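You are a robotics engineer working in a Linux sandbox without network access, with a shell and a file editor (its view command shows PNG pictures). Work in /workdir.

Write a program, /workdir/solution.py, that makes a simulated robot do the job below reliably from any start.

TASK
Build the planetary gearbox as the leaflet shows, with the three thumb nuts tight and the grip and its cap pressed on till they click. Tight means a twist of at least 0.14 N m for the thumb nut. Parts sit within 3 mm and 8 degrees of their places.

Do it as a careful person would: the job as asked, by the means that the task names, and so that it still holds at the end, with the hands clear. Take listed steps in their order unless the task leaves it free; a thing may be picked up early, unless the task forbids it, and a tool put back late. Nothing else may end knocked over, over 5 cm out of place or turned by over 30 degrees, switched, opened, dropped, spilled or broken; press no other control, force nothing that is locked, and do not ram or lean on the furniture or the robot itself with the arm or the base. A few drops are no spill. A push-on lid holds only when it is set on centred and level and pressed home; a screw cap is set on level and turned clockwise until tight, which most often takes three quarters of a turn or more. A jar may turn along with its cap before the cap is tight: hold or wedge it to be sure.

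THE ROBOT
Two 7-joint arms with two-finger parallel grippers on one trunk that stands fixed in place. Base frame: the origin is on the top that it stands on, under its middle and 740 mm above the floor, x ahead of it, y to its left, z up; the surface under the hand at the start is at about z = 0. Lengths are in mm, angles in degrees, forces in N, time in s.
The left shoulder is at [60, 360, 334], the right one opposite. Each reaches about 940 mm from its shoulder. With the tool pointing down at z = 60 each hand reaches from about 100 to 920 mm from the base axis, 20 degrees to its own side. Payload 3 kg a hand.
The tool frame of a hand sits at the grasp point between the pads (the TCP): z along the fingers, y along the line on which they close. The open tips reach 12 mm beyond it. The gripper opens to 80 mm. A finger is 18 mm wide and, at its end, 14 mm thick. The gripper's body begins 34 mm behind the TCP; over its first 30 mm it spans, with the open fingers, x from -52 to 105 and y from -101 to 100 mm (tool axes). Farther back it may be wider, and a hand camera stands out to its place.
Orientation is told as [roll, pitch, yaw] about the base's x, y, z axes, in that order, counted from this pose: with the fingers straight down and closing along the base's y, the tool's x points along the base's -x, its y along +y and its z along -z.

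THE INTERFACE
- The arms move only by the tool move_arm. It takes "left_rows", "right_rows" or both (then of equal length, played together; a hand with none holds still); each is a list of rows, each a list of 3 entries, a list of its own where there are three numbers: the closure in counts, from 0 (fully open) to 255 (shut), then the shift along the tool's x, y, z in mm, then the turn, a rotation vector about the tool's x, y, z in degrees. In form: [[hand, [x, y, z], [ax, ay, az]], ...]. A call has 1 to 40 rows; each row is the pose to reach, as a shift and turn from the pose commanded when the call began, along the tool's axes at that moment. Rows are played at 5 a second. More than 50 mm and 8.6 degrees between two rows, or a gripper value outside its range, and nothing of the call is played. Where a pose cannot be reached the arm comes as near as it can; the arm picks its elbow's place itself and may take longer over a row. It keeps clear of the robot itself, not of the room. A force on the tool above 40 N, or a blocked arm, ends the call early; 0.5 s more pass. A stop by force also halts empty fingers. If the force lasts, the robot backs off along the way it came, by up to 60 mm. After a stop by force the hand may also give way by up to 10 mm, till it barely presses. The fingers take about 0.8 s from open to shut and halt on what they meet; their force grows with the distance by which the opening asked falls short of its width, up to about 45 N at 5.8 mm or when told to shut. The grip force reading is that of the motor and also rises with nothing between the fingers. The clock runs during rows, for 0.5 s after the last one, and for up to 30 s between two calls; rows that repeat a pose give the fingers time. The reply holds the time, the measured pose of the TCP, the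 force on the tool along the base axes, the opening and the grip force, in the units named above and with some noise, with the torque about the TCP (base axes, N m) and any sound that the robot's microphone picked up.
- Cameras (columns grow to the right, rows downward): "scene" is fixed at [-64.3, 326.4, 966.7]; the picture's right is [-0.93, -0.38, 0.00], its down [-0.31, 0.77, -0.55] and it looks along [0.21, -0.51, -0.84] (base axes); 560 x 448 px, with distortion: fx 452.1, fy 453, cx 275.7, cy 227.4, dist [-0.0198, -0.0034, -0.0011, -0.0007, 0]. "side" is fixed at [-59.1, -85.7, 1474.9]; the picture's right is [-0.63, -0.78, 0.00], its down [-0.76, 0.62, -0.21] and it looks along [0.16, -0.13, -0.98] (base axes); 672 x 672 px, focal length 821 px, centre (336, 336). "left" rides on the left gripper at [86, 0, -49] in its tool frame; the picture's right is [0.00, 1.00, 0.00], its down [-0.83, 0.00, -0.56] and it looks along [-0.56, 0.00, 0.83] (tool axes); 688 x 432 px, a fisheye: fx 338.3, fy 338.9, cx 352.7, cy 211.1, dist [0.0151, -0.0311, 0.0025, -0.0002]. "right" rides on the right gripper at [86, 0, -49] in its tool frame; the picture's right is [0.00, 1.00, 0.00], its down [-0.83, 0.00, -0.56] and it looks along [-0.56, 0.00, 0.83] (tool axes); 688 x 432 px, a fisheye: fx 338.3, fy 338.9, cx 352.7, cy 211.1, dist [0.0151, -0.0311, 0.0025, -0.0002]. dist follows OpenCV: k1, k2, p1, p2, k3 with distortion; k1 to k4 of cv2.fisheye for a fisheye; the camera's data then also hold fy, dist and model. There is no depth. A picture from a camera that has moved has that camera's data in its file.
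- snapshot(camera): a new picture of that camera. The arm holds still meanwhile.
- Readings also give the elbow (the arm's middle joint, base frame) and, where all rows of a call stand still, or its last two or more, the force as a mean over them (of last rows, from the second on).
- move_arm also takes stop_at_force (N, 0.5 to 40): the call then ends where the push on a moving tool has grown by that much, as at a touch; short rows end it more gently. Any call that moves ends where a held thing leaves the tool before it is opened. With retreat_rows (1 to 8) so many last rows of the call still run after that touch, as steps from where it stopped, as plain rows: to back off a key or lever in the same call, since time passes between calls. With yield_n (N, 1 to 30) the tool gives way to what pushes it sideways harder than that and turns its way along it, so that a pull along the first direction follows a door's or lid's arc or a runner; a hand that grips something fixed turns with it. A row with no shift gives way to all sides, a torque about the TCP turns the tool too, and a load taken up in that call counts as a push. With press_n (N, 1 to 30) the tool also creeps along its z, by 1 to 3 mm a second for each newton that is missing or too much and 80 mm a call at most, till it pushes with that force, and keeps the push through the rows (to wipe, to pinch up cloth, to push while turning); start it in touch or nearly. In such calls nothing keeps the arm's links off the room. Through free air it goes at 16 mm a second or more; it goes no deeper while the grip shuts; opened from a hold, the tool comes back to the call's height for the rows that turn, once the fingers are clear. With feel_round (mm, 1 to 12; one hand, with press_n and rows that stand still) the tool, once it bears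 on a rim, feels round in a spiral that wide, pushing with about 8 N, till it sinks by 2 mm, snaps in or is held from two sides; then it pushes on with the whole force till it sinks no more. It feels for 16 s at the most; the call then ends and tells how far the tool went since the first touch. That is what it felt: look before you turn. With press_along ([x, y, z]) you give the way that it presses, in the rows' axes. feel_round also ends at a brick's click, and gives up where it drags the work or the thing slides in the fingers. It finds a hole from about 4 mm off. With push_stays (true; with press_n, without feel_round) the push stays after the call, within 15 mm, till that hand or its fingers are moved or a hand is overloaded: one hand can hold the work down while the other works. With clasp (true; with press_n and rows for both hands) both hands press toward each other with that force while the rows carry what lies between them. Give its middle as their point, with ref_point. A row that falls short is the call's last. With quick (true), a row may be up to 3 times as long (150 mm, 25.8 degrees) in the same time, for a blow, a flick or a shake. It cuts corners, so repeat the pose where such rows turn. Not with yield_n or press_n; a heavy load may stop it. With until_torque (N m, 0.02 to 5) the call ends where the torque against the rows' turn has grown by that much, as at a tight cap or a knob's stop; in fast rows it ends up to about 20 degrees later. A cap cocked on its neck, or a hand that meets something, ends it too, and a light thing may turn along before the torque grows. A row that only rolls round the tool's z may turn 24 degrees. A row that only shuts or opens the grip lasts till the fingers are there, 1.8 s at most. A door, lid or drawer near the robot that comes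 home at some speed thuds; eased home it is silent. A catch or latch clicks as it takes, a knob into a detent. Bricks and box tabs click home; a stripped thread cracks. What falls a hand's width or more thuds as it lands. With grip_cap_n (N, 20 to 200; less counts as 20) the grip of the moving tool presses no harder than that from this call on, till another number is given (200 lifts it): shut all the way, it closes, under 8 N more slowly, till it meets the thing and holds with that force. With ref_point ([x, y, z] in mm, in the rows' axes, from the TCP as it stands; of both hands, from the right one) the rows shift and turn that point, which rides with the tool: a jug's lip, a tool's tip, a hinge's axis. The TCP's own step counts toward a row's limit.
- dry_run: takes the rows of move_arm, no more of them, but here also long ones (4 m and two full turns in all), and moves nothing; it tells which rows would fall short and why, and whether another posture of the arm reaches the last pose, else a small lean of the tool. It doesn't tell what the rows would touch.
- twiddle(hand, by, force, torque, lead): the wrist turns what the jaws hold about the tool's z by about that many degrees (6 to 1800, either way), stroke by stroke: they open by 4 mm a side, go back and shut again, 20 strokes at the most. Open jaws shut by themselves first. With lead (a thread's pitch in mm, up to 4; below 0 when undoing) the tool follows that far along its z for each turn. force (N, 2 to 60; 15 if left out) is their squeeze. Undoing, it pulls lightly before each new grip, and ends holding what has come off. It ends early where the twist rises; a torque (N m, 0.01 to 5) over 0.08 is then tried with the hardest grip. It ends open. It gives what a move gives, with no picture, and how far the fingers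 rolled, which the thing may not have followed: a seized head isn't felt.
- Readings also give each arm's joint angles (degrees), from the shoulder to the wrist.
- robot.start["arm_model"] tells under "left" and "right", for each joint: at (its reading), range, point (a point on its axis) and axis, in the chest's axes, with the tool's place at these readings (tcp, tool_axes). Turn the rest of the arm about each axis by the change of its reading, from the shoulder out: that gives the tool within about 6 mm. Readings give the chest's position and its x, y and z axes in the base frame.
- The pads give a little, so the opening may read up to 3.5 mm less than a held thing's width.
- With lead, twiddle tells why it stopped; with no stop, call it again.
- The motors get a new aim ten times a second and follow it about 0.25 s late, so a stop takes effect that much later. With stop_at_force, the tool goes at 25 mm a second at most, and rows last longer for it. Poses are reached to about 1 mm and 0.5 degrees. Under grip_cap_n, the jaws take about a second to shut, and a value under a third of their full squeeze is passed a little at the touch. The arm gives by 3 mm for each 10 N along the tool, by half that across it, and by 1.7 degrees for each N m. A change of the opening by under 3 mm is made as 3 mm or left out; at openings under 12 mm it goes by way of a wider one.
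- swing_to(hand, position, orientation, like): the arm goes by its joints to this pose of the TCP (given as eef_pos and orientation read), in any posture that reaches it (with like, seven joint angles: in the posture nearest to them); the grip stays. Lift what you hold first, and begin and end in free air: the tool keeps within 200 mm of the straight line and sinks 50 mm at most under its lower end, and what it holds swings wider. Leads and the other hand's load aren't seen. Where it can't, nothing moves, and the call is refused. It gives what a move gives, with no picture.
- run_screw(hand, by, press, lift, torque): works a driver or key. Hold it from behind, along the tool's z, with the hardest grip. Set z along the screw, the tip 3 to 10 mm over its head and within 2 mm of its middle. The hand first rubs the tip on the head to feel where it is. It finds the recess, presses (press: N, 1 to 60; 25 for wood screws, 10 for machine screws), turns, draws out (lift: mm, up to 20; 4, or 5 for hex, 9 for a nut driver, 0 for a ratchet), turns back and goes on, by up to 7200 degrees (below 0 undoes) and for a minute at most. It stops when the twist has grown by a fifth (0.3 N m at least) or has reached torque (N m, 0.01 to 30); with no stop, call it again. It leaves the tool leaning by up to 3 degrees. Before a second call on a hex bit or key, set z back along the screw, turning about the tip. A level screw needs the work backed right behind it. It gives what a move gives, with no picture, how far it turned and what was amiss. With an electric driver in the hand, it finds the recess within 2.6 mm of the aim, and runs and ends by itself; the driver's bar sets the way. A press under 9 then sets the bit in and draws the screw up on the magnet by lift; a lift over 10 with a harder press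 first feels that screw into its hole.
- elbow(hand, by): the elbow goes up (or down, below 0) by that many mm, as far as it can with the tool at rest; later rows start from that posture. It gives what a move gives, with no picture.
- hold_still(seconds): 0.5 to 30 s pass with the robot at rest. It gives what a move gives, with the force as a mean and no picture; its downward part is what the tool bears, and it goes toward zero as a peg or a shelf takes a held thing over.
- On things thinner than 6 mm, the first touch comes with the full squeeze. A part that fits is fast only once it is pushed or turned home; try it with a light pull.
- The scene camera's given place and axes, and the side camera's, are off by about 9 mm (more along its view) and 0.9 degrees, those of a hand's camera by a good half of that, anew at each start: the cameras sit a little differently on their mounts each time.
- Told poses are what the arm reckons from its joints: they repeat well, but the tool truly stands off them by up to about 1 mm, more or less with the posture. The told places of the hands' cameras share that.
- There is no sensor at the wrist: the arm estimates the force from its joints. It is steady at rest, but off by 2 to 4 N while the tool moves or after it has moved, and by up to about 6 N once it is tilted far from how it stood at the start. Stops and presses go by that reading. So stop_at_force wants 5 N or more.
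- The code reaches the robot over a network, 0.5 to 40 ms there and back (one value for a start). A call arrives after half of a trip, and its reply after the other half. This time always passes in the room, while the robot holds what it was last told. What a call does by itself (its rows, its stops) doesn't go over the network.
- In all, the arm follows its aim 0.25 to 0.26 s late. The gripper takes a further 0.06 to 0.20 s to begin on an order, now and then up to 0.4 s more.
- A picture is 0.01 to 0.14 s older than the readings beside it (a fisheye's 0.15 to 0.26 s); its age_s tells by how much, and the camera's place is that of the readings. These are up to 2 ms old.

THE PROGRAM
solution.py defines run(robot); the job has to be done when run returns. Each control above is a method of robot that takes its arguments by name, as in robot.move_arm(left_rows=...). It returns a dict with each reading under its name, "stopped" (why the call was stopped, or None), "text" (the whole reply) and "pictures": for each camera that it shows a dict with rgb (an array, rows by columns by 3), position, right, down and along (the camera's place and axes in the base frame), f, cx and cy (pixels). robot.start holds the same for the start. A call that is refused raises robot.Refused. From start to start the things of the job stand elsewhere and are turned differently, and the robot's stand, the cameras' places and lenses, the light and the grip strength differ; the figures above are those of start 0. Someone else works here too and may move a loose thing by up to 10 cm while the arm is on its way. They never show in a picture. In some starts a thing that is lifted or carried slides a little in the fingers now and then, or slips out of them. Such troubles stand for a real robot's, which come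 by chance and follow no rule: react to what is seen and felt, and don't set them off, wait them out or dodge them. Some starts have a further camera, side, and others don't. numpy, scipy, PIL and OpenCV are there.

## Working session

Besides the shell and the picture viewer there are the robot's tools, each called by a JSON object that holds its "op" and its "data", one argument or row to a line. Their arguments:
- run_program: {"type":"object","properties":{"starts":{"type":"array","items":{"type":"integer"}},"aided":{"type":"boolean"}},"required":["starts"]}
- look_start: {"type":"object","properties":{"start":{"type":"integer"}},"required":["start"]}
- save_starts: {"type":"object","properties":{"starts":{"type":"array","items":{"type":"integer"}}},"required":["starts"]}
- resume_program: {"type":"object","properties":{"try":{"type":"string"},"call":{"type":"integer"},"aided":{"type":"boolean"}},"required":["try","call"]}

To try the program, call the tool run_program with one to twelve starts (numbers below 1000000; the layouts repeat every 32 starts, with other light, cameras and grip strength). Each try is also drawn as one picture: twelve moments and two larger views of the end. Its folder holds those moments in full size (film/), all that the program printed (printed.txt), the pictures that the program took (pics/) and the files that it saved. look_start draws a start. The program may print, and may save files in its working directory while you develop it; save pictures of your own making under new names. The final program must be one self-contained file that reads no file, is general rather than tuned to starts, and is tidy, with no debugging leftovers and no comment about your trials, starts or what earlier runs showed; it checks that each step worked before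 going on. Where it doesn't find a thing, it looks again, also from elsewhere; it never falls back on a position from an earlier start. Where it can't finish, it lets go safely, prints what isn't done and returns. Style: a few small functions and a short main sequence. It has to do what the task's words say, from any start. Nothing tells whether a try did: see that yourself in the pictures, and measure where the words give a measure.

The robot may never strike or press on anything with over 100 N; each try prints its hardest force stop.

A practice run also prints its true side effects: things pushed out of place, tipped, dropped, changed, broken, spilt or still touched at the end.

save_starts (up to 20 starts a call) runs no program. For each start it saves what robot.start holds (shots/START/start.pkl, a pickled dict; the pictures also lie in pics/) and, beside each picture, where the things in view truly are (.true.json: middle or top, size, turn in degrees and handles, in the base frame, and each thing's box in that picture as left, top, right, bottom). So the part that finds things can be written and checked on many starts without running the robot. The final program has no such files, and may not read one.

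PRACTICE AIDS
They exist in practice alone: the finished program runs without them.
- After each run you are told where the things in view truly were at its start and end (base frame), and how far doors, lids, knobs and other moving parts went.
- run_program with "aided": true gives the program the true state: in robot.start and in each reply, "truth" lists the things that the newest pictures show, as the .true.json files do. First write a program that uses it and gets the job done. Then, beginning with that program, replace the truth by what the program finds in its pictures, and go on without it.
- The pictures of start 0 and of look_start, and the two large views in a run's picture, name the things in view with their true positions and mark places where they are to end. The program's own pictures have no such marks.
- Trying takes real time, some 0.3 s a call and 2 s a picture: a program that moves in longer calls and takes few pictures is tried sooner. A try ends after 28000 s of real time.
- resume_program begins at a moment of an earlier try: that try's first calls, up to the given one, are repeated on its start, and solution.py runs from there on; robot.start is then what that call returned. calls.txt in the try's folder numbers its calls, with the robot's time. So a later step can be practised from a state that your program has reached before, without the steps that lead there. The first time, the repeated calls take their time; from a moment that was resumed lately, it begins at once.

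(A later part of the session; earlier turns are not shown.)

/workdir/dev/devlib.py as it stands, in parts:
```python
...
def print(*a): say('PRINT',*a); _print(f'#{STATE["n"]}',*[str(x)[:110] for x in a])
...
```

```bash
cd /workdir/dev; cat s4_sight.py s5_bench.py
```

```text
# ---------------------------------------------------------------- pictures

def ramp(values, none, full):
    return np.clip((values - none) / (full - none), 0, 1)


HUES = {  # how much a pixel looks like each colour, from its redness, blueness and brightness against the wood's
    "teal": lambda red, blue, light: ramp(red, -0.25, -0.75),
    "red": lambda red, blue, light: ramp(red, 0.1, 0.5) * ramp(blue + 0.4 * red, -0.05, 0.1),
    "pink": lambda red, blue, light: ramp(blue, 0.1, 0.2) * np.maximum(
        ramp(red, -0.14, 0.16), ramp((red + 0.15) * light, 0.015, 0.06) * ramp(light, 1.5, 1.2)),
    "yellow": lambda red, blue, light: ramp(blue, -0.1, -0.45) * ramp(red + 0.25 * blue, 0.2, 0.1),
    "orange": lambda red, blue, light: ramp(red, 0.1, 0.35) * ramp(blue + 0.4 * red, 0.15, 0.0),
    "white": lambda red, blue, light: ramp(blue, 0.06, 0.2) * ramp(abs(red + 0.14), 0.25, 0.15) * ramp(light, 0.4, 0.55),
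    "steel": lambda red, blue, light: ramp(light, 0.35, 0.75) * ramp(blue, 0.05, 0.15),
    "black": lambda red, blue, light: ramp(light - np.clip(blue, 0, 0.25), 0.55, 0.3) * ramp(abs(red + 0.05), 0.4, 0.3),
}


def pick(image, pixels):
    """An image's values at these places (column, row); zero outside it."""
    places = pixels.reshape(-1, pixels.shape[-2], 2).astype(np.float32)
    return cv2.remap(image, places, None, cv2.INTER_LINEAR).reshape(pixels.shape[:-1] + image.shape[2:])


def hand_solids(opening):
    """The fingers and the gripper's body, as its camera sees them."""
    half = opening / 2
    knee = block((-11, 11), (half + 11, half + 27), [-27])
    finger = [block((-10, 10), (half - 1, half + 15), (-11, 11)),
              np.vstack([block((-10, 10), (half + 2, half + 15), [-9]), knee]),
              np.vstack([knee, block((-13, 13), (half + 5, half + 30), [-38])])]
    body = [block((-20, 20), (y, y + 25), (-60, -34)) for y in range(-100, 100, 25)]
    return finger + [solid * [1, -1, 1] for solid in finger] + body


class View:
    """A picture from a hand camera, with the tool's pose and the camera's mount."""

    def __init__(self, picture, tool, mount, opening):
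        self.tool, self.mount = tool, mount
        self.focus = np.array([picture["f"], picture["fy"]])
        self.centre = np.array([picture["cx"], picture["cy"]])
        self.lens = np.r_[picture["dist"][::-1], 1]
        self.rgb = cv2.GaussianBlur(picture["rgb"].astype(np.float32), (0, 0), 0.7) + 4
        green = self.rgb[..., 1]
        red, blue = np.log(self.rgb[..., 0] / green), np.log(self.rgb[..., 2] / green)
        self.wood = (abs(red - 0.24) < 0.16) & (abs(blue + 0.42) < 0.25)
        wood = ndimage.binary_erosion(self.wood & (green > 50), iterations=3)
        if wood.sum() < 500:
            raise Trouble("the picture does not show the table")
        self.tones = red - np.median(red[wood]), blue - np.median(blue[wood]), green / np.median(green[wood])
        self.hues = {}
        rows, columns = np.indices(green.shape)
        in_lens = np.hypot(columns - self.centre[0], rows - self.centre[1]) < 1.02 * self.focus[0]
        self.clear = (in_lens * (1 - self.cover(hand_solids(opening), tool))).astype(np.float32)

    def hue(self, name):
        if name not in self.hues:
            self.hues[name] = HUES[name](*self.tones).astype(np.float32) * self.clear
        return self.hues[name]

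    def without(self, parts):
        """The same view, less what these parts fill."""
        view = copy.copy(self)
        view.hues = {}
        for part in parts:
            view.clear = view.clear * (1 - cv2.dilate(self.cover(part.kind.solids, part.pose), np.ones((5, 5))))
        return view

    def wood_round(self, place, radius):
        """Whether bare table shows round a place."""
        return pick(self.wood.astype(np.float32), self.project(place + polar(radius, np.arange(0, 360, 15)))).mean() > 0.5

    def project(self, points, nudge=np.eye(4)):
        local = carry(np.linalg.inv(self.tool @ self.mount @ nudge), points)
        aside = length(local[..., :2]) + 1e-9
        angle = np.minimum(np.arctan2(aside, local[..., 2]), 1.5)
        return local[..., :2] * (angle * np.polyval(self.lens, angle ** 2) / aside)[..., None] * self.focus + self.centre

    def cover(self, solids, pose):
        """The pixels that these convex solids fill."""
        image = np.zeros(self.rgb.shape[:2], np.uint8)
        for solid in solids:
            corners = np.round(16 * self.project(carry(pose, solid))).astype(np.int32)
            cv2.fillConvexPoly(image, cv2.convexHull(corners), 1, shift=4)
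        return image


def contrast(inside, margin):
    """A filter that takes the mean round a shape from the mean in it."""
    band = cv2.dilate(inside, cv2.getStructuringElement(cv2.MORPH_ELLIPSE, (2 * margin + 1,) * 2)) - inside
    return (inside / max(inside.sum(), 1) - band / max(band.sum(), 1)).astype(np.float32)


def spots(view, kind, grid):
    """Places on a level grid where the picture may show such a part, the likeliest first."""
    step = length(grid[1, 0] - grid[0, 0])
    plan = pick(view.hue(kind.hue), view.project(grid + kind.waist * UP))
    size = int(kind.radius / step) + 6
    inside = np.zeros((2 * size + 1,) * 2, np.uint8)
    cv2.circle(inside, (size, size), round(kind.blob[1] / step), 1, -1)
    if kind.blob[0]:
        cv2.circle(inside, (size, size), int(kind.blob[0] / step), 0, -1)
    score = cv2.filter2D(plan, -1, contrast(inside, 4), borderType=cv2.BORDER_CONSTANT)
    peaks = (score == ndimage.maximum_filter(score, int(kind.radius / step) + 3)) & (score > 0.12)
    return grid[peaks][np.argsort(-score[peaks])]


def align(view, kind, pose, reach):
    """Slides the model by up to that many mm, and turns it, till it covers its colour best: (contrast, pose)."""
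    middle = carry(pose, kind.waist * UP)
    rates = (view.project(middle + np.eye(3)[:2]) - view.project(middle)).T
    pad = int(reach * length(rates).max()) + 2
    image = cv2.copyMakeBorder(view.hue(kind.hue) + 0.3 * (1 - view.clear), *[pad] * 4, cv2.BORDER_CONSTANT, value=0.3)
    best = (-1, pose)
    for yaw in np.linspace(0, kind.period, kind.trials, endpoint=False):
        turned = pose @ frame(rotvec=yaw * UP)
        template = contrast(view.cover(kind.solids, turned), 3)
        x, y, width, height = cv2.boundingRect((template != 0).astype(np.uint8))
        if width:
            scores = cv2.matchTemplate(image[y:y + height + 2 * pad, x:x + width + 2 * pad],
                                       template[y:y + height, x:x + width], cv2.TM_CCORR)
            _, score, _, place = cv2.minMaxLoc(scores)
            shift = np.linalg.lstsq(rates, np.subtract(place, pad), rcond=0.05)[0]
            best = max(best, (score, frame([*shift, 0]) @ turned), key=lambda found: found[0])
    return best


def outline(view, solids, pose):
    """Points on the silhouette of convex solids, in their own frame, and the way out of it in the picture."""
    points, normals = [], []
    for solid in solids:
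        corners = view.project(carry(pose, solid))
        order = cv2.convexHull(corners.astype(np.float32), returnPoints=False)[:, 0]
        sides = corners[np.roll(order, -1)] - corners[order]
        ends = np.r_[0, np.cumsum(length(sides))]
        side, share = np.divmod(np.interp(np.arange(0, ends[-1], 2), ends, np.arange(len(ends))), 1)
        side = side.astype(int) % len(order)
        points.append(solid[order[side]] * (1 - share[:, None]) + solid[np.roll(order, -1)[side]] * share[:, None])
        normals.append(sides[side, ::-1] * [1, -1] / length(sides[side])[:, None])
    points, normals = np.vstack(points), np.vstack(normals)
    beyond = view.project(carry(pose, points))[:, None] + normals[:, None] * [[2], [3.5]]
    outer = pick(view.cover(solids, pose).astype(np.float32), beyond).max(1) < 0.6
    return points[outer], normals[outer]


def find_edges(view, kind, pose, reach):
    """The points of the model's outline near which its colour ends, with those edges and their normals.

    Also counts the points that are in sight and those that lie right on an edge.
    """
    points, normals = outline(view, kind.solids, pose)
    if not len(points):
        return points, normals, normals, np.zeros(2)
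    pixels = view.project(carry(pose, points))
    steps = np.arange(-reach - 2, reach + 2.1, 0.5)
    probes = pixels[:, None] + steps[:, None] * normals[:, None]
    likeness, colour, clear = (pick(image, probes) for image in (view.hue(kind.hue), view.rgb, view.clear))
    clear = np.minimum(clear[:, :-8], clear[:, 8:]) > 0.9
    fall = (likeness[:, :-8] - likeness[:, 8:]) * clear
    slope = length(colour[:, 3:-5] - colour[:, 5:-3]) * ramp(fall, 0.1, 0.6) * (1 - 0.5 * (steps[4:-4] / reach) ** 2)
    best = slope.argmax(1)
    weights = (slope * (abs(np.arange(slope.shape[1]) - best[:, None]) < 3)) ** 3 + 1e-12
    offsets = weights @ steps[4:-4] / weights.sum(1)
    seen = clear[:, clear.shape[1] // 2]
    good = seen & (fall[np.arange(len(best)), best] > 0.25)
    counts = np.array([seen.sum(), (good & (abs(offsets) < 1.3)).sum()])
    return points[good], (pixels + offsets[:, None] * normals)[good], normals[good], counts


def fit(views, kind, pose, slack, reaches=(5, 3, 2), pivot=None, mount_slack=None):
    """Moves the model till its outline lies on the pictures' edges; returns the pose and the share that does.

    The slack tells how freely it shifts and turns in the pivot's axes; with mount_slack the camera's mount gives too.
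    """
    pivot = pose if pivot is None else pivot
    slack = np.r_[slack, np.zeros(6) if mount_slack is None else mount_slack]
    free, change = slack > 0, np.zeros(12)

    def moved(values):
        change[free] = values
        return pivot @ frame(change[:3], change[3:6]) @ np.linalg.inv(pivot) @ pose, frame(change[6:9], change[9:])

    def misses(values):
        trial, nudge = moved(values)
        pixels = np.concatenate([((view.project(carry(trial, points), np.linalg.inv(nudged) @ nudge) - edges) * normals).sum(1)
                                 for view, (points, edges, normals, _) in zip(views, found)])
        return np.r_[pixels / (1 + pixels ** 2) ** 0.25, values / slack[free]]  # far edges count for less

    current, nudged = moved(change[free])
    for reach in reaches:
        found = [find_edges(view, kind, current, reach) for view in views]
        current, nudge = moved(least_squares(misses, change[free], max_nfev=10).x)
        for view in views:
            view.mount = view.mount @ np.linalg.inv(nudged) @ nudge
        nudged = nudge
    counts = np.array([find_edges(view, kind, current, 2)[3] for view in views])
    return current, counts[:, 1] / np.maximum(counts[:, 0], 25)


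def table_grid(centre, half_depth, half_width):
    x, y = np.meshgrid(np.arange(-half_depth, half_depth, 2.0), np.arange(-half_width, half_width, 2.0), indexing="ij")
    return np.stack([x + centre[0], y + centre[1], 0 * x], -1)


def locate(view, kind, guess, reach=8.0, rise=0.0):
    """The upright part near this guess, with a score from 0 to 1."""
    strength, pose = align(view, kind, guess, reach)
    if strength < 0.2:
        return Part(kind, pose, 0.0)
    pose, shares = fit([view], kind, pose, [10, 10, rise, 0, 0, 5 * (kind.trials > 1)], (4, 2))
    return Part(kind, pose, shares[0] * min(1.0, 0.35 + strength))


def patch(view, kind, point):
    """The pixels (column, row) of the patch of a kind's colour that lies most plainly about a point on the table."""
    labels, _ = ndimage.label(view.hue(kind.hue) > 0.5)
    near = view.cover([drum((kind.radius + 10, 0), (kind.radius + 10, 50))], frame([*point[:2], 0]))
    inside, sizes = (np.bincount(values, minlength=labels.max() + 2)[1:] for values in (labels[near > 0], labels.ravel()))
    return np.argwhere(labels == np.argmax(inside ** 3 / (sizes + 1) ** 2) + 1)[:, ::-1]


def rough_pose(views, kind, point):
    """The pose in which the model reaches as far as its colour does, in all directions of all pictures."""
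    def misses(values):
        corners = carry(frame(values[:3], values[3:]), np.vstack(kind.solids) - kind.waist * UP)
        return np.concatenate([(view.project(corners) @ ways).max(0) - reach for view, reach in zip(views, reaches)])

    ways = polar(1, np.arange(0, 360, 15))[:, :2].T
    reaches = [(patch(view, kind, point) @ ways).max(0, initial=-999) for view in views]
    turns = Rotation.random(16, random_state=0).as_rotvec(degrees=True)
    best = min((least_squares(misses, [*point[:2], 15, *turn], loss="soft_l1", max_nfev=40) for turn in [UP, *turns]),
               key=lambda result: result.cost).x
    return frame(best[:3], best[3:]) @ frame(-kind.waist * UP)


def examine(views, kind, point):
    """The part near a point, in whatever way it lies; of ways that look alike, one that rests flat on the table."""
    rough, flip = rough_pose(views, kind, point), about(kind.waist * UP, (180, 0, 0))
    x, y, _ = carry(rough, kind.waist * UP)
    level = frame((x, y, 0), bearing_of(rough[:3, 0]) * UP)
    guesses = [(rough, 1), (rough @ flip, 1), (frame((kind.height - 2 * kind.waist) * UP) @ level @ flip, 0)] \
        + [(frame(rest * UP) @ level, 0) for rest in kind.rests]
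    found = []
    for guess, free in guesses:
        for spin in (0, 1 / 3, -1 / 3)[:kind.trials if kind not in (BEARING, RING) or guess[2, 2] > -0.1 else 0]:
            pose = guess @ frame(rotvec=spin * min(kind.period, 30) * UP)
            pose, shares = fit(views, kind, pose, [5, 5, 5 * free, 10 * free, 10 * free, 10], (8, 5, 3, 2),
                               pose @ frame(kind.waist * UP))
            part = Part(kind, pose, shares.mean(), askew=bool(free or pose[2, 2] < 0))
            found.append((part.score - free * 0.04 * min(2 + abs(part.heights.min()), 5), part))
    return max(found, key=lambda entry: entry[0])[1]


def find_leaflet(views):
    """The pose of the leaflet's front edge, where white paper begins over its whole width; None if it doesn't show."""
    best = (0.45, None)
    for yaw in np.arange(-10, 11):
        pose = frame((520, 0, 0), yaw * UP)
        grid = carry(pose, table_grid((0, 0), 140, 560))
        pixels = [view.project(grid) for view in views]
        white = sum(pick(view.hue("white"), at) for view, at in zip(views, pixels))
        seen = sum(pick(view.clear, at) for view, at in zip(views, pixels))
        strips = cv2.blur(white / np.maximum(seen, 0.5), (LEAFLET_WIDTH // 2, 3))
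        _, score, _, (column, row) = cv2.minMaxLoc(strips[4:] - strips[:-4])
        if score > best[0]:
            best = (score, frame(grid[row + 2, column], yaw * UP))
    return best[1]


# ---------------------------------------------------------------- the table and what lies on it

LUGS = polar(94, [45, 135, 225, 315])
LUG_CORNERS = polar(98, np.add.outer([41, 49], [0, 90, 180, 270]).ravel(), 4)
CALIBRATION = [  # the hand's turn and lean, and its place over the base
    (0, 0, (-40, 0, 220)), (0, 0, (0, 50, 110)), (40, 22, (0, 0, 120)), (85, 0, (0, 0, 100)), (20, 0, (0, -50, 110)),
    (-40, 0, (0, 0, 100)), (-85, 22, (0, 0, 120)), (-105, 0, (-40, 0, 220)), (-145, 0, (0, 0, 100))]
OUTLOOKS = [  # for the right hand, mirrored for the left: the eye, what it looks at, the yaw
    ((350, -230, 420), (350, -230, 0), 0), ((190, 70, 380), (140, 90, 0), 15), ((280, -540, 400), (220, -540, 0), -45),
    ((470, -150, 330), (470, -150, 0), 30), ((430, -450, 330), (430, -450, 0), -30), ((250, -130, 280), (150, -130, 0), 60),
    ((130, -640, 330), (60, -540, 0), -80), ((330, -340, 260), (230, -340, 0), 0)]
SIGHTS = np.array([(yaw, rise) for yaw in range(0, 360, 30) for rise in (56, 80, 105)])  # for looking at one spot


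def turned(pose, period):
    """The poses in which a part looks just the same."""
    return np.array([pose @ frame(rotvec=yaw * UP) for yaw in np.arange(0, 360, period)])


class Bench:
    """Knows the two arms, the base, the loose parts and the parts that are built in."""

    def __init__(self, robot):
        self.room = Room([Kinematics(robot.start, side).shoulder for side in ("right", "left")])
        self.arms = [Arm(robot, side, self.room) for side in ("right", "left")]
        self.arms[0].other, self.arms[1].other = self.arms[::-1]
        self.base = None
        self.loose, self.built, self.pegs = [], [], []
        self.stray = None            # a part that was let go or lost and not seen since, where it was last
        self.builder = self.arms[0]  # the arm that gets best at the seat in hand
        self.vain_hunts = 0

    def built_parts(self):
        return [Part(seat.kind, self.base @ seat.pose) for seat in self.built]

    def parts(self):
        return self.loose + self.built_parts()

    # ---- obstacles

    def mind(self, but=None, building=False):
        """Tells the room what stands on the table, but for one part; when building, the base's plate doesn't count."""
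        drums = [(*place, *size) for place in self.pegs for size in ((24, 6), (4, 20))]
        drums += [drum for part in self.parts() if part is not but for drum in part.drums()]
        drums += [(*post[:2], 4, 60) for post in carry(self.base, POSTS)]
        if not building:
            drums += [(*self.base[:2, 3], 86, 15)] + [(*lug[:2], 13, 7) for lug in carry(self.base, LUGS)]
        self.room.drums = np.array(drums)

    def on_table(self, place):
        """Whether a place is on the table, off the leaflet and the robot."""
        return (-70 < place[0] < CLUTTER_FROM + 20 and abs(place[1] - self.base[1, 3]) < 650
                and self.room.leaflet_gaps(np.r_[place, 0]) > 0 and drum_gaps(np.r_[place, 0, 0], self.room.feet) > 0)

    def lies_free(self, place):
        return self.on_table(place) and length(place - self.base[:2, 3]) > 88

    # ---- looking

    def whole_table(self):
        return table_grid((300, self.base[1, 3]), 380, 660)

    def plain(self, view, kind):
        """The view less the known parts of that kind's colour."""
        return view.without([part for part in self.parts() if part.kind.hue == kind.hue])

    def off_base(self, view, kind):
        """The view less the base, for a kind that has its colour."""
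        return view.without([Part(BASE, self.base)]) if kind.hue == BASE.hue else view

    def rest_of(self, view, kind):
        """The view less all known things that could be mixed up with a loose part of that kind."""
        return self.off_base(self.plain(view, kind), kind)

    def candidates(self, view, kind, grid):
        """The loose parts of a kind that a picture shows; a bearing lies on its holder or on the bare table."""
        for rest in kind.rests:
            places = [place for place in spots(view, kind, grid + rest * UP) if self.lies_free(place[:2])
                      and (len(kind.rests) == 1 or view.wood_round(place + 3 * UP, 16) == (rest == 0))]
            for place in places[:COUNTS[kind] + 4]:
                part = locate(view, kind, frame(place))
                part.distance = length(view.tool[:3, 3] - place)
                if part.score > 0.62 and part.distance < 650:
                    yield part

    def notice(self, view, centre=None, reach=150, kinds=COUNTS):
        """Notes the loose parts that a picture shows round a place, or anywhere, and returns them."""
        grid = self.whole_table() if centre is None else table_grid(centre, reach, reach)
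        view, noticed = view.without(self.built_parts()), []
        for kind in kinds:
            noticed += [part for part in self.candidates(self.off_base(view, kind), kind, grid)
                        if not any(overlap(part, other) for other in noticed + self.loose)]
        for part in noticed:
            same = [other for other in self.loose if other.kind is part.kind and length(other.place - part.place) < 18]
            if all(part.distance < other.distance + 60 or part.distance < 200 for other in same):
                self.loose = [other for other in self.loose if other not in same] + [part]
            if part.pose[2, 3] > 10 and all(length(peg - part.place) > 18 for peg in self.pegs):
                self.pegs.append(part.place)
        self.mind()
        return [part for part in noticed if part in self.loose]

    def missing(self):
        return [kind for kind, count in COUNTS.items() if sum(part.kind is kind for part in self.loose + self.built) < count]

    def outlook(self, arm, number):
        """A picture of the table from high up, or None where the arm can't take it."""
        eye, target, yaw = OUTLOOKS[number]
        side = np.array([1, 1 if arm.side == "right" else -1, 1])
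        eye, target = eye * side, target * side
        eye[1] = min(eye[1], self.room.wall - 230)
        try:
            arm.go_above([viewing_pose(eye, target, side[1] * yaw + turn) for turn in (0, 15, -15)])
            return arm.look()
        except Trouble:
            return None

    def find_base(self):
        for number in (0, 3, 1, 5):
            for arm in self.arms:
                view = self.outlook(arm, number)
                places = spots(view, PLATE, table_grid((340, 0), 220, 420)) if view else []
                for base in (locate(view, PLATE, frame(place), 25, 10) for place in places[:3]):
                    if base.score > 0.6:
                        self.base = frame([*base.place, 0])
                        self.room.wall = base.place[1] + 850
                        return self.mind()
        raise Trouble("the base is not to be seen")

    def calibrate(self, arm):
        """Finds how the camera sits on the hand, and the base as this arm reckons, from pictures all round the base."""
        heading, views = bearing_of(self.base[:3, 3] - arm.shoulder), []
        for turn, lean, offset in CALIBRATION:
            goals = [frame(self.base[:3, 3], (heading + turn + more) * UP) @ frame(rotvec=(0, lean, 0)) @ tool_pose(offset)
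                     for more in (0, -12, 12)]
            if arm.options(goals):
                arm.go_above(goals)
                views.append(arm.look())
        pose, _ = fit(views, PLATE, self.base, [20, 20, 3, 0, 0, 0], (40, 20, 10, 5), mount_slack=[8, 8, 8, 1, 1, 1])
        pose = max(turned(pose, 1), key=lambda base: sum(
            pick(view.hue("steel"), view.project(carry(base, POSTS + 57 * UP))).sum()
            + pick(view.hue("black"), view.project(carry(base, LUG_CORNERS))).sum() for view in views))
        pose, shares = fit(views, BASE, pose, [20, 20, 3, 0, 0, 3], (6, 3, 2), mount_slack=[8, 8, 8, 1, 1, 1])
        if len(views) < 5 or np.median(shares) < 0.7:
            raise Trouble(f"the {arm.side} camera's pictures of the base don't agree")
        arm.mount = views[0].mount
        arm.base = self.base = pose
        self.mind()

    def survey(self):
        """Finds the base, the leaflet and the parts."""
        for arm in self.arms:
            arm.go(frame((-30, 0, 70)) @ arm.aim)
            arm.swing(PARKED)
        self.find_base()
        views = []
        for arm in self.arms:
            self.calibrate(arm)
            views += [view for view in (self.outlook(arm, number) for number in (1, 0, 2)) if view]
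        leaflet = find_leaflet(views)
        if leaflet is not None:
            self.room.leaflet, self.room.leaflet_reach = leaflet, LEAFLET_WIDTH / 2 + 15
        for view in views:
            self.notice(view)
        for arm in self.arms:
            for number in range(3, len(OUTLOOKS)):
                view = self.outlook(arm, number) if self.missing() else None
                if view:
                    self.notice(view, kinds=self.missing())

    def close_ups(self, arms, point, distance=150, costs=0.0):
        """Yields pictures of a point from three sides, taken by the handiest of these arms."""
        yaws, rises = SIGHTS.T
        eyes = distance * polar(-np.cos(np.radians(rises)), yaws, np.sin(np.radians(rises)))
        goals, costs = [viewing_pose(point + eye, point, yaw) for eye, yaw in zip(eyes, yaws)], costs + rises / 6
        self.mind()
        arm = min(arms, key=lambda arm: min([way[0] for way in arm.options(goals, arm.opening, 0, costs)] + [np.inf]))
        for _ in range(3):
            number = arm.go_above(goals, arm.opening, 0, costs)
            yield arm.look()
            costs = costs + 20 * (length(eyes - eyes[number]) < 0.7 * distance)

    def lookouts(self, last):
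        """Yields pictures of the table, first round the place where a part was last."""
        with contextlib.suppress(Trouble):
            yield from self.close_ups(self.arms, np.r_[last, 0], 280)
        yield from filter(None, (self.outlook(arm, number) for arm in self.arms for number in range(len(OUTLOOKS))))

    def hunt(self, kind, last):
        """Looks for a part that may lie anywhere and any way up, by examining the spots of its colour."""
        tried = []
        for view in self.lookouts(last):
            points = spots(self.rest_of(view, kind), kind, self.whole_table())
            points = [point for point in points if self.on_table(point[:2]) and length(point - view.tool[:3, 3]) < 550]
            for point in sorted(points[:5], key=lambda point: length(point[:2] - last))[:2]:
                if all(length(point - other) > 25 for other in tried):
                    tried.append(point)
                    with contextlib.suppress(Trouble):
                        views = [self.rest_of(view, kind) for view in self.close_ups(self.arms, point + 25 * UP)]
                        part = examine(views, kind, point)
                        if part.score > 0.7 and length(carry(part.pose, kind.waist * UP) - point) < 45 + kind.radius:
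                            part.askew |= not self.lies_free(part.place)
                            return self.loose.append(part)
        self.vain_hunts += 1

    def find(self, kind):
        """The loose parts of a kind, or only the one that is askew; looks for a stray one first."""
        if self.stray or all(part.kind is not kind for part in self.loose):
            last, self.stray = self.stray.place if self.stray else self.base[:2, 3], None
            self.hunt(kind, last)
        parts = [part for part in self.loose if part.kind is kind]
        if not parts:
            raise Trouble(f"no {kind.name} is to be seen")
        return [part for part in parts if part.askew] or parts

    def park(self):
        for arm in self.arms:
            if not arm.is_parked:
                arm.swing(PARKED)


def overlap(part, other):
    """Whether a part would lie within a thing of the same look: a nut in the sun gear, a cap in a bearing's shadow."""
    gap = length(part.place - other.place)
    return (part.kind, other.kind) in ((NUT, SUN), (CAP, BEARING), (BEARING, GRIP)) and gap < 30
```

```bash
cd /workdir/dev; cat s6_work.py; cat devlib.py
```

```text
# ---------------------------------------------------------------- picking up and putting down

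LEANS = np.array([-36, -30, -24, -15, 0, 15, 30, 42, 48, 54, 60])
STEEP_LEANS = np.array([-33, -30, -27, 42, 45, 48, 51, 54])
WIDE_OPEN = 80
DETOUR = 11  # the cost of putting a part down to take it anew


@dataclass(eq=False)
class Grasp:
    cost: float
    arm: Arm
    part: Part
    hold: np.ndarray       # the tool's pose in the part's frame
    width: float           # what the fingers span
    opening: float
    posture: np.ndarray    # above the part
    suits: bool            # whether the part can go straight into its seat when held like this


def leaning(hold, lean):
    """The hold tipped about the line between the pads, with the fingertips as low as they were."""
    angle = np.radians(abs(lean))
    return frame((6 * np.cos(angle) + 9 * np.sin(angle) - 6) * UP) @ hold @ about(6 * UP, (0, lean, 0))


def lean_cost(lean):
    return np.maximum(lean / 15, -lean / 8)


def landing(kind, held):
    """How best to stand a part that is held like this on the table: the cost, and the tool's pose over the origin."""
    leans = np.union1d(LEANS, STEEP_LEANS)
    tools = np.array([tool_pose((0, 0, 0), 0, lean) for lean in leans])
    parts, balls = tools @ held, placed(np.vstack([HAND, fingers(kind.width)]), tools)
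    touch = -(kind.hull @ parts[:, 2, :3].T + parts[:, 2, 3]).min(0)
    drop = np.maximum((balls[..., 3] - balls[..., 2]).max(1) + 1 - touch, 0)
    costs = tilt_of(parts) / 4 + drop
    best = np.argmin(costs + lean_cost(leans))
    return costs[best], frame([*-parts[best, :2, 3], touch[best] + drop[best]]) @ tools[best]


def pinches(part):
    """Holds across a level line through a tipped part, about which the hand can turn it upright."""
    kind = part.kind
    lines = [(carry(pose, [*hold[:2, 3], kind.waist]), pose[:3, :3] @ hold[:3, 1])
             for pose in turned(part.pose, 120 if kind is BRIDGE else 10) for hold in kind.holds[:1 + (kind is BRIDGE)]]
    least = min(abs(line[2]) for _, line in lines)
    return [np.linalg.inv(part.pose) @ tool_pose([*middle[:2], max(middle[2] + 5, 15.5)], bearing_of(line) - 90)
            for middle, line in lines if abs(line[2]) < least + 0.05]


def grasps(bench, part, arm, choices, width, opening, suits=False):
    """The handiest grasp of these choices (hold, cost), in a list; an empty one if none can be made."""
    bench.mind(but=part)
    goals, costs = [part.pose @ hold for hold, _ in choices], [cost + 0.5 * arm.is_parked for _, cost in choices]
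    return [Grasp(cost, arm, part, choices[number][0], width, opening, posture, suits)
            for cost, number, posture in (arm.options(goals, opening, part.kind.lift, costs)[:1] if goals else [])]


def all_round(choices, period):
    return [(hold, cost) for first, cost in choices for hold in turned(np.eye(4), period) @ first]


def detours(bench, part):
    """Grasps after which the part is stood on the table again: leaning ones, for a small part even with only one finger
    reaching in, and for a tipped part those that bring it nearest to upright."""
    def leans(holds, angles=LEANS):
        holds = [(leaning(hold, lean), lean_cost(lean)) for hold in holds for lean in angles]
        return [(hold, cost + landing(kind, np.linalg.inv(hold))[0]) for hold, cost in holds]

    kind = part.kind
    ways = [(all_round(leans(kind.holds), kind.period), kind.width, kind.width + 12)]
    if part.askew:
        width = kind.width if kind in (RING, BRIDGE) else 2 * kind.radius
        ways = ways[:int(tilt_of(part.pose) < 30)] + [(leans(pinches(part)), width, width + 12)]
    if kind in (NUT, CAP):
        choices = ways[-1][0] if part.askew else all_round(leans(kind.holds, STEEP_LEANS), 3)
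        shifts = [frame((0, side * ((WIDE_OPEN - kind.width) / 2 - 2.5), 0)) for side in (-1, 1)]
        ways.append(([(hold @ shift, cost + 2) for hold, cost in choices for shift in shifts], kind.width, WIDE_OPEN))
    return [grasp for way in ways for arm in bench.arms for grasp in grasps(bench, part, arm, *way)]


def plan_grasp(bench, parts, seat):
    """The best grasp of one of these parts: one that suits the seat, unless a detour is much handier."""
    kind, found, seating = seat.kind, [], {}
    for arm in bench.arms:
        bench.mind(building=True)
        goals = turned(arm.base @ seat.release, kind.period)
        choices = [(hold, 1.5 * cost + (hold - kind.holds[0])[2, 3]) for hold in kind.holds
                   for cost, _, _ in arm.options(goals @ hold, kind.width + 8, seat.lift)[:1]]
        seating[arm] = min([cost for _, cost in choices], default=np.inf)
        found += [grasp for part in parts if not part.askew
                  for grasp in grasps(bench, part, arm, all_round(choices, kind.period), kind.width, kind.width + 12, True)]
    bench.builder = min(seating, key=seating.get)
    extra = DETOUR + seating[bench.builder]
    if all(grasp.cost > extra + 2 for grasp in found):
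        found += [grasp for part in parts for grasp in detours(bench, part)]
    if not found:
        raise Trouble(f"no hand can take the {kind.name}")
    return min(found, key=lambda grasp: grasp.cost + (0 if grasp.suits else extra))


def approach(bench, seat):
    """Brings a hand over a loose part for this seat; returns the grasp, set right by a picture from there, and that."""
    kind = seat.kind
    for _ in range(16):
        grasp = plan_grasp(bench, bench.find(kind), seat)
        arm, planned = grasp.arm, grasp.part
        bench.mind()
        arm.grip(grasp.opening)
        if not arm.try_above(planned.pose @ grasp.hold, grasp.posture):
            continue
        view = arm.look()
        if planned.askew:
            return grasp, view
        bench.loose.remove(planned)
        for part in bench.notice(view, planned.place):
            if part.kind is kind and length(part.place - planned.place) < 6:
                part.pose = min(turned(part.pose, kind.period), key=lambda pose: length(pose[:3, 0] - planned.pose[:3, 0]))
                grasp.part, goal = part, part.pose @ grasp.hold
                bench.mind(but=part)
                if (arm.hand_gaps(goal[None], grasp.opening) > LEAST_GAPS).all() and arm.can_follow(arm.way_down(goal)):
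                    return grasp, view
                arm.shunned.append(grasp.posture)
        if kind in bench.missing():
            bench.stray = planned
    raise Trouble(f"no hand gets at the {kind.name}")


def pick_up(bench, seat):
    """Takes a part for this seat and lifts it; returns the grasp."""
    grasp, view = approach(bench, seat)
    arm, part, kind, goal = grasp.arm, grasp.part, seat.kind, grasp.part.pose @ grasp.hold
    bench.loose.remove(part)
    bench.stray = part
    turning, pivot = 5 * (kind.trials > 1 or part.askew), frame(part.pose[:3, 3])
    arm.follow(arm.way_down(goal, max(part.heights.max() + 18 - goal[2, 3], 10)))
    arm.check_arrival()
    if arm.feel(goal, 4, 10):
        arm.shunned.append(grasp.posture)
        raise Trouble(f"the fingers met something beside the {kind.name}")
    pose, shares = fit([bench.rest_of(view, kind) for view in (view, arm.look())], kind, part.pose,
                       [5, 5, 1, 0, 0, turning], pivot=pivot)
    if shares[1] < 0.3:
        raise Trouble(f"the {kind.name} is not between the fingers")
    held = np.linalg.inv(arm.pose) @ pose
    if grasp.opening == WIDE_OPEN:
        held[1, 3] = 0
    arm.grip(0)
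    if not -4.5 < arm.opening - grasp.width < 2:
        arm.grip(grasp.opening)
        arm.shunned.append(grasp.posture)
        raise Trouble(f"the fingers did not close on the {kind.name}")
    view = bench.rest_of(arm.look(), kind)
    pose, shares = fit([view], kind, view.tool @ held, [1, 1, 0, 0, 0, turning], pivot=pivot)
    arm.held, bench.stray = Part(kind, np.linalg.inv(view.tool) @ pose, shares[0]), None
    if kind is BEARING:
        arm.go(frame(7 * UP) @ arm.aim)  # straight off its peg
    arm.retreat()
    return grasp


def see_hold(bench, arm):
    """Takes a picture and notes how far the held part has slid and turned in the fingers."""
    kind = arm.held.kind
    view = bench.plain(arm.look(), kind)
    pose, _ = fit([view], kind, view.tool @ arm.held.pose, [0, 0, 5, 0, 0, 0], (20, 10, 4))
    pose, shares = fit([view], kind, pose, [0, 0, 5, 0, 0, 3 * (kind.trials > 1)], (3, 2))
    if shares[0] < 0.5 * arm.held.score:
        raise Trouble(f"the {kind.name} has tipped in the fingers")
    arm.held.pose = np.linalg.inv(view.tool) @ pose


def room_at(bench, places, kind):
    """How much room a part would have at these places, counting the wide berth that a hand needs round the robot."""
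    balls = np.c_[places, np.full(len(places), kind.radius)]
    robot = np.array([(0, 0, 0, 130)] + [(*arm.shoulder[:2], 0, 210) for arm in bench.arms])
    return np.minimum.reduce([drum_gaps(balls, bench.room.drums * [1, 1, 1, 9]), ball_gaps(balls, robot),
                              bench.room.leaflet_gaps(places) - kind.radius - 40, 630 - abs(places[:, 1] - bench.base[1, 3])])


def put_down(bench, arm):
    """Stands the held part, as upright as may be, on a free patch of the table that is easy to get at."""
    kind, (_, tool) = arm.held.kind, landing(arm.held.kind, arm.held.pose)
    for _ in range(4):
        bench.mind()
        places = table_grid((330, 0), 200, 500)[::12, ::12].reshape(-1, 3)
        places = places[(length(places[:, :2] - arm.shoulder[:2]) < 650) & (places[:, 0] + kind.radius < 500)]
        awkward = np.maximum(abs(length(places[:, :2] - bench.builder.shoulder[:2]) - 480) - 130, 0)
        costs = length(places - arm.pose[:3, 3]) / 100 + awkward / 12 \
            - np.minimum(room_at(bench, places, kind), 105 - kind.radius) / 8
        poses, costs = zip(*[(pose, costs[k]) for k in np.argsort(costs)[:15] for pose in turned(frame(places[k]), 30)])
        spot = poses[arm.go_above(np.array(poses) @ tool, arm.opening + 12, kind.lift, costs)]
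        bench.notice(arm.look().without([Part(kind, arm.pose @ arm.held.pose)]), spot[:2, 3], 100)
        if room_at(bench, spot[None, :3, 3], kind) > 10:
            break
    if not arm.feel(frame(6 * UP) @ spot @ tool, 3, 10):
        arm.feel(frame(-UP) @ spot @ tool, 1, 6)
    bench.stray = Part(kind, spot)
    arm.let_go(arm.opening + 12)


def free_hands(bench):
    """Lifts the hands out of what they were at, and stands on the table what they still hold."""
    for arm in bench.arms:
        if arm.has_lost:
            bench.stray, arm.held = Part(arm.held.kind, arm.pose @ arm.held.pose), None
        arm.retreat()
        if arm.held:
            put_down(bench, arm)


# ---------------------------------------------------------------- building in

NUDGES = [(0, 0, 0)] + [(*polar(1.5, angle)[:2], (-1) ** k) for k, angle in enumerate((0, 180, 60, 240, 120, 300))]
ATTEMPTS = 16
THREAD_LEAD, TIGHT = 1.25, 0.22
PUSHES = [(1, 30), (1, 40), (3, 40), (5, 40)]  # the length of the rows, and the force at which they end


def lower(arm, seat, pose):
    """Lowers the held part into its seat; where it is held up, tries again a little to the side.

    A bearing need only get on to its pin: it slides down that by itself.
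    """
    kind, hold = seat.kind, np.linalg.inv(arm.held.pose)
    beyond, leeway, force = (0, max(seat.entry - 4 - pose[2, 3], 2.5), 22) if kind is BEARING else (2.5, 2.5, 12)
    arm.go(frame((seat.entry + 6 - pose[2, 3]) * UP) @ pose @ hold)
    for x, y, turn in NUDGES:
        goal = pose @ frame((x, y, 0), np.degrees(1.5 * turn / kind.radius) * (kind.trials > 1) * UP) @ hold
        if x or y:
            arm.feel(frame(3 * UP) @ arm.aim, 3, 30)
            arm.feel(frame((arm.aim[2, 3] - goal[2, 3]) * UP) @ goal, 3, 30)
        if arm.aim[2, 3] < goal[2, 3] + 4 or not arm.feel(frame(3 * UP) @ goal, 3, force):
            arm.feel(frame(-beyond * UP) @ goal, 1, force - 4)
        if arm.pose[2, 3] < goal[2, 3] + leeway:
            return
    raise Trouble(f"the {kind.name} does not go into its place")


def insert(bench, arm, seat):
    """Carries the held part over its seat, takes aim, lowers it and lets go."""
    kind = seat.kind
    if kind in (RING, BRIDGE):
        see_hold(bench, arm)
    bench.mind(building=True)
    poses = turned(arm.base @ seat.release, kind.period)
    pose = poses[arm.go_above(poses @ np.linalg.inv(arm.held.pose), kind.width + 8, seat.lift)]
    see_hold(bench, arm)
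    lower(arm, seat, pose)
    bench.stray = Part(kind, pose)
    arm.let_go(kind.width + 8)


def look_at_seat(bench, arm, seat):
    """Looks at a seat from up to three sides; returns how high the part sits in it, or None if it doesn't."""
    kind, pose = seat.kind, arm.base @ seat.pose
    highest = seat.short * (kind is not BEARING)
    costs = np.maximum(-polar(1, SIGHTS[:, 0]) @ seat.pose[:3, 3], 0) / 10 * (kind is NUT)  # no sun gear behind a nut
    for view in bench.close_ups([arm], carry(pose, kind.waist * UP), costs=costs):
        seen, shares = fit([bench.plain(view, kind)], kind, frame(highest / 2 * UP) @ pose,
                           [0.5, 0.5, 5, 0, 0, 5 * (kind.trials > 1)], (10, 5, 2))
        off = seen[:3, 3] - pose[:3, 3]
        if shares[0] > 0.4 and length(off[:2]) < (1.8 if kind is RING else 3) and -2.5 < off[2] < highest + 3.5:
            return off[2]
    return None


def over_seat(arm, seat, height):
    """The tool's pose that high over a seat, upright and turned as it is."""
    return tool_pose((arm.base @ seat.pose)[:3, 3] + height * UP, bearing_of(-arm.aim[:3, 0]))


def tighten(bench, arm, seat, rise):
    """Spins a nut down its post and twists it; tells whether it got tight."""
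    arm.grip(NUT.width + 8)
    for height in np.maximum(rise + 15.5 - np.arange(5) * 3.5, 17):
        if arm.feel(over_seat(arm, seat, height), 5, 12):
            raise Trouble("the fingers met something beside a thumb nut")
        stopped = arm.call("twiddle", hand=arm.side, by=1800, lead=THREAD_LEAD, torque=TIGHT)
        arm.aim, arm.closure = arm.pose, int(255 * (1 - arm.opening / 80))
        if "torque" in (stopped or ""):
            arm.retreat()
            if (look_at_seat(bench, arm, seat) or 0) > 3.5:
                raise Trouble("a thumb nut binds before it is down")
            return True
    return False


def press_home(arm, seat):
    """Presses on the part with the shut fingertips, harder each time; tells whether it clicked."""
    top = over_seat(arm, seat, seat.kind.height + 12)
    arm.grip(0)
    for step, force in PUSHES:
        arm.go(frame(6 * UP) @ top)
        arm.feel(frame(-18 * UP) @ top, step, force)
        if "snap" in arm.sounds:
            return True
    return False


def finish(bench, arm, seat):
    """Tells whether the part is in its seat, after making it fast there if it is one that needs that."""
    rise = look_at_seat(bench, arm, seat)
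    done = rise is not None
    if done and seat.kind is NUT:
        done = tighten(bench, arm, seat, rise)
    elif done and seat.kind in (GRIP, CAP):
        done = press_home(arm, seat)
    arm.retreat()
    return done


def build(bench, seat):
    """Brings a part into this seat."""
    for arm in bench.arms:
        arm.shunned, arm.sounds = [], ""
    for _ in range(ATTEMPTS):
        if bench.vain_hunts > 2:
            break
        try:
            free_hands(bench)
            if bench.stray and length(bench.stray.place - (bench.base @ seat.pose)[:2, 3]) < 25 and finish(bench, arm, seat):
                bench.built, bench.stray = bench.built + [seat], None
                return
            grasp = pick_up(bench, seat)
            arm = grasp.arm
            if grasp.suits:
                insert(bench, arm, seat)
        except Trouble as trouble:
            print(f"Trying again, since {trouble}.")
    raise Trouble(f"the {seat.kind.name} could not be brought to its place")


def withdraw(bench):
    """Lets go safely and takes the hands out of the way."""
    for step in (free_hands, free_hands, Bench.park, Bench.park):
        with contextlib.suppress(Trouble):
            step(bench)


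def run(robot):
    bench = Bench(robot)
    try:
        bench.survey()
        for seat in SEATS:
            build(bench, seat)
        print("The gearbox is built.")
    except Trouble as trouble:
        print(f"Stopped, since {trouble}. Not done:", ", ".join(seat.kind.name for seat in SEATS[len(bench.built):]))
    withdraw(bench)


import pickle, time, inspect, traceback
np.set_printoptions(suppress=True,precision=2,linewidth=250)
LIMIT=1800;LOG=[];OUT=open('out.txt','w',buffering=1);STATE={'truth':{}}
_print=print
def say(*a): _print(*a,file=OUT)
def print(*a): say('PRINT',*a); _print(f'#{STATE["n"]}',*[str(x)[:110] for x in a])
def six(T): return np.r_[T[:3,3],Rotation.from_matrix(T[:3,:3]).as_rotvec(degrees=True)]
def save(): pickle.dump(LOG,open('log.pkl','wb'))
def show(side,r,tag=''):
    g=lambda n:r[side+'_'+n]
    ex={k:v for k,v in r.items() if not k.startswith(('left','right','chest')) and k not in('text','pictures','clock','truth','arm_model') and not k.startswith(('stopped ','stops so')) and v}
    say(f'#{STATE.get("n")} {side[0]} {tag} t{r["clock"]}',g('eef_pos'),g('orientation'),'F',g('wrist_force'),'Mz',g('moment')[2],'w',g('grip_width'),str(ex).replace("; the commanded pose now lies on the row's line, as far along as the tool got",'').replace('the force on the tool changed by as much as was asked','FORCE')[:400] if ex else '')
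class Spy:
    def __init__(s,robot): s._r=robot; STATE['n']=0; STATE['start']=robot.start
    def __getattr__(s,name):
        f=getattr(s._r,name)
        if name in('start','Refused'): return f
        def call(**k):
            STATE['n']+=1
            if STATE['n']>LIMIT: raise SystemError('call limit')
            try: r=f(**k)
            except s._r.Refused as e: STATE['n']-=1; say(f'#{STATE["n"]} REFUSED',name,str(e)[:150]); raise
            if name=='snapshot': STATE['pic']=r['pictures'][k['camera']];STATE['truth']=r.get('truth')
            elif name=='dry_run':
                if 'fall short' in r['text']: say(f'#{STATE["n"]} dry',r['text'][:200].replace('\n',' '))
            else:
                opts={a:b for a,b in k.items() if not a.endswith('rows') and a not in('like','position','orientation','hand','seconds')}
                side=k.get('hand') or ('left' if 'left_rows' in k else 'right')
                if name!='hold_still' or r.get('heard') or r.get('stopped'):
                    who=[x.function for x in inspect.stack(0)[1:9] if x.function not in('call','follow','go','feel','hop','swing','try_above','go_above','<module>','_look','look')][:1]
                    show(side,r,name[:5]+' '+' '.join(who+[f'{x}={y}' for x,y in opts.items()]))
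                    if name=='twiddle': say('      TEXT',[l for l in r['text'].split('\n') if not l.startswith(('left','right','chest','clock'))])
            return r
        return call
_look=Arm.look
def look(s):
    try: return _look(s)
    finally:
        LOG.append(dict(tag=inspect.stack(0)[1].function,n=STATE['n'],cam=s.side,pic={k:v for k,v in STATE['pic'].items() if k!='rgb'},mount=s.mount,base=s.base,truth=STATE.get('truth'),read={k:v for k,v in s.reading.items() if k not in('pictures','text')}));say(f'#{STATE["n"]} picture {len(LOG)-1} {LOG[-1]["tag"]} q',s.posture.round().astype(int))
Arm.look=look
_fit=fit
def fit(views,kind,pose,slack,*a,**k):
    p,q=_fit(views,kind,pose,slack,*a,**k);who=[f.function for f in inspect.stack(0)[1:3]]
    if who[0]!='locate':
        say('   fit',who[0],kind.name,'at',p[:3,3],'yaw %.1f'%bearing_of(p[:3,0]),'tilt',np.degrees(p[:2,2]),'moved',p[:3,3]-pose[:3,3],'in tool',carry(np.linalg.inv(views[-1].tool),p[:3,3]),'share',q)
        if LOG: LOG[-1].setdefault('fits',[]).append((kind.name,p))
    return p,q
_plan=plan_grasp
def plan_grasp(*a):
    g=_plan(*a);T=g.part.pose@g.hold
    say('PLAN',g.part.kind.name,g.part.pose[:3,3],'%.2f'%g.part.score,g.arm.side,'cost %.1f'%g.cost,'lean %.0f'%np.degrees(np.arcsin(T[2,0])),'open',g.opening,'suits',g.suits);return g
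plan_grasp.__name__='plan_grasp'
_examine=examine
def examine(views,kind,point):
    p=_examine(views,kind,point);T=[t for t in STATE.get('truth') or [] if length(np.array(t['centre'][:2])-p.place)<45]
    say('EXAMINE',kind.name,carry(p.pose,kind.height/2*UP),'tilt %.0f'%tilt_of(p.pose),'score %.2f'%p.score,'low %.1f'%p.heights.min(),'TRUE',[(t['name'],t['centre'],t.get('tilt')) for t in T]);return p
def report(bench):
    for a in bench.arms: say(a.side,'mount',six(np.linalg.inv(MOUNT)@a.mount),'base',six(a.base))
    say('leaflet',six(bench.room.leaflet))
    for p in bench.loose: say(p.kind.name,p.pose[:3,3],'%.2f %.0f'%(p.score,p.distance))
KINDS={k.name:k for k in COUNTS}
def checkpoint(bench,tag):
    P=lambda ps:[(p.kind.name,p.pose,p.score,p.distance) for p in ps]
    d=dict(n=STATE['n'],start={k:v for k,v in STATE['start'].items() if k!='pictures'},base=bench.base,loose=P(bench.loose),built=len(bench.built),pegs=bench.pegs,room=dict(vars(bench.room)),
        arms=[{k:({a:b for a,b in v.items() if a!='pictures'} if k=='reading' else v) for k,v in vars(a).items() if k in('reading','aim','closure','hover','mount','base','random')} for a in bench.arms])
    pickle.dump(d,open(f'ck_{STATE["n"]}.pkl','wb')); say('CHECKPOINT',STATE['n'],tag)
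def restore(robot,path):
    d=pickle.load(open(path,'rb'))
    class R:
        start=d['start']
        def __getattr__(s,n): return getattr(robot,n)
    b=_Bench(Spy(R()));STATE['n']=d['n']
    P=lambda ps:[Part(KINDS[n],*r) for n,*r in ps]
    b.base,b.loose,b.built,b.pegs=d['base'],P(d['loose']),SEATS[:d['built']],d['pegs'];vars(b.room).update(d['room'])
    for a,x in zip(b.arms,d['arms']): vars(a).update(x)
    return b
_Bench=Bench;RESUME=None;UNTIL=99
def run(robot):
    bench=restore(robot,RESUME) if RESUME else Bench(Spy(robot))
    try:
        if not RESUME: bench.survey();report(bench)
        for seat in SEATS[len(bench.built):UNTIL]:
            checkpoint(bench,f'seat {len(bench.built)} {seat.kind.name}');build(bench,seat)
        print('built')
    except Trouble as trouble: print(f'Stopped, since {trouble}. Built {len(bench.built)}')
    except Exception: print('CRASH');say(traceback.format_exc())
    finally: save()
    STATE['n']-=100*(STATE['n']>LIMIT)
    try: withdraw(bench)
    finally: save()
```

```bash
cd /workdir/runs; ls -d 030*; ls 030_start193; python3 -c "
from PIL import Image
im=Image.open('030_start193/film.png'); print(im.size)
"
```

```text
030_start193
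030_start194
030_start195
030_start196
030_start198
030_start200
030_start201
030_start203
030_start204
030_start205
030_start206
030_start207
calls.txt
ck_112.pkl
ck_142.pkl
ck_171.pkl
ck_199.pkl
ck_227.pkl
ck_256.pkl
ck_283.pkl
ck_312.pkl
ck_342.pkl
ck_371.pkl
ck_401.pkl
ck_440.pkl
ck_483.pkl
ck_524.pkl
ck_555.pkl
film.png
log.pkl
out.txt
printed.txt
solution.py
(1280, 1000)
```

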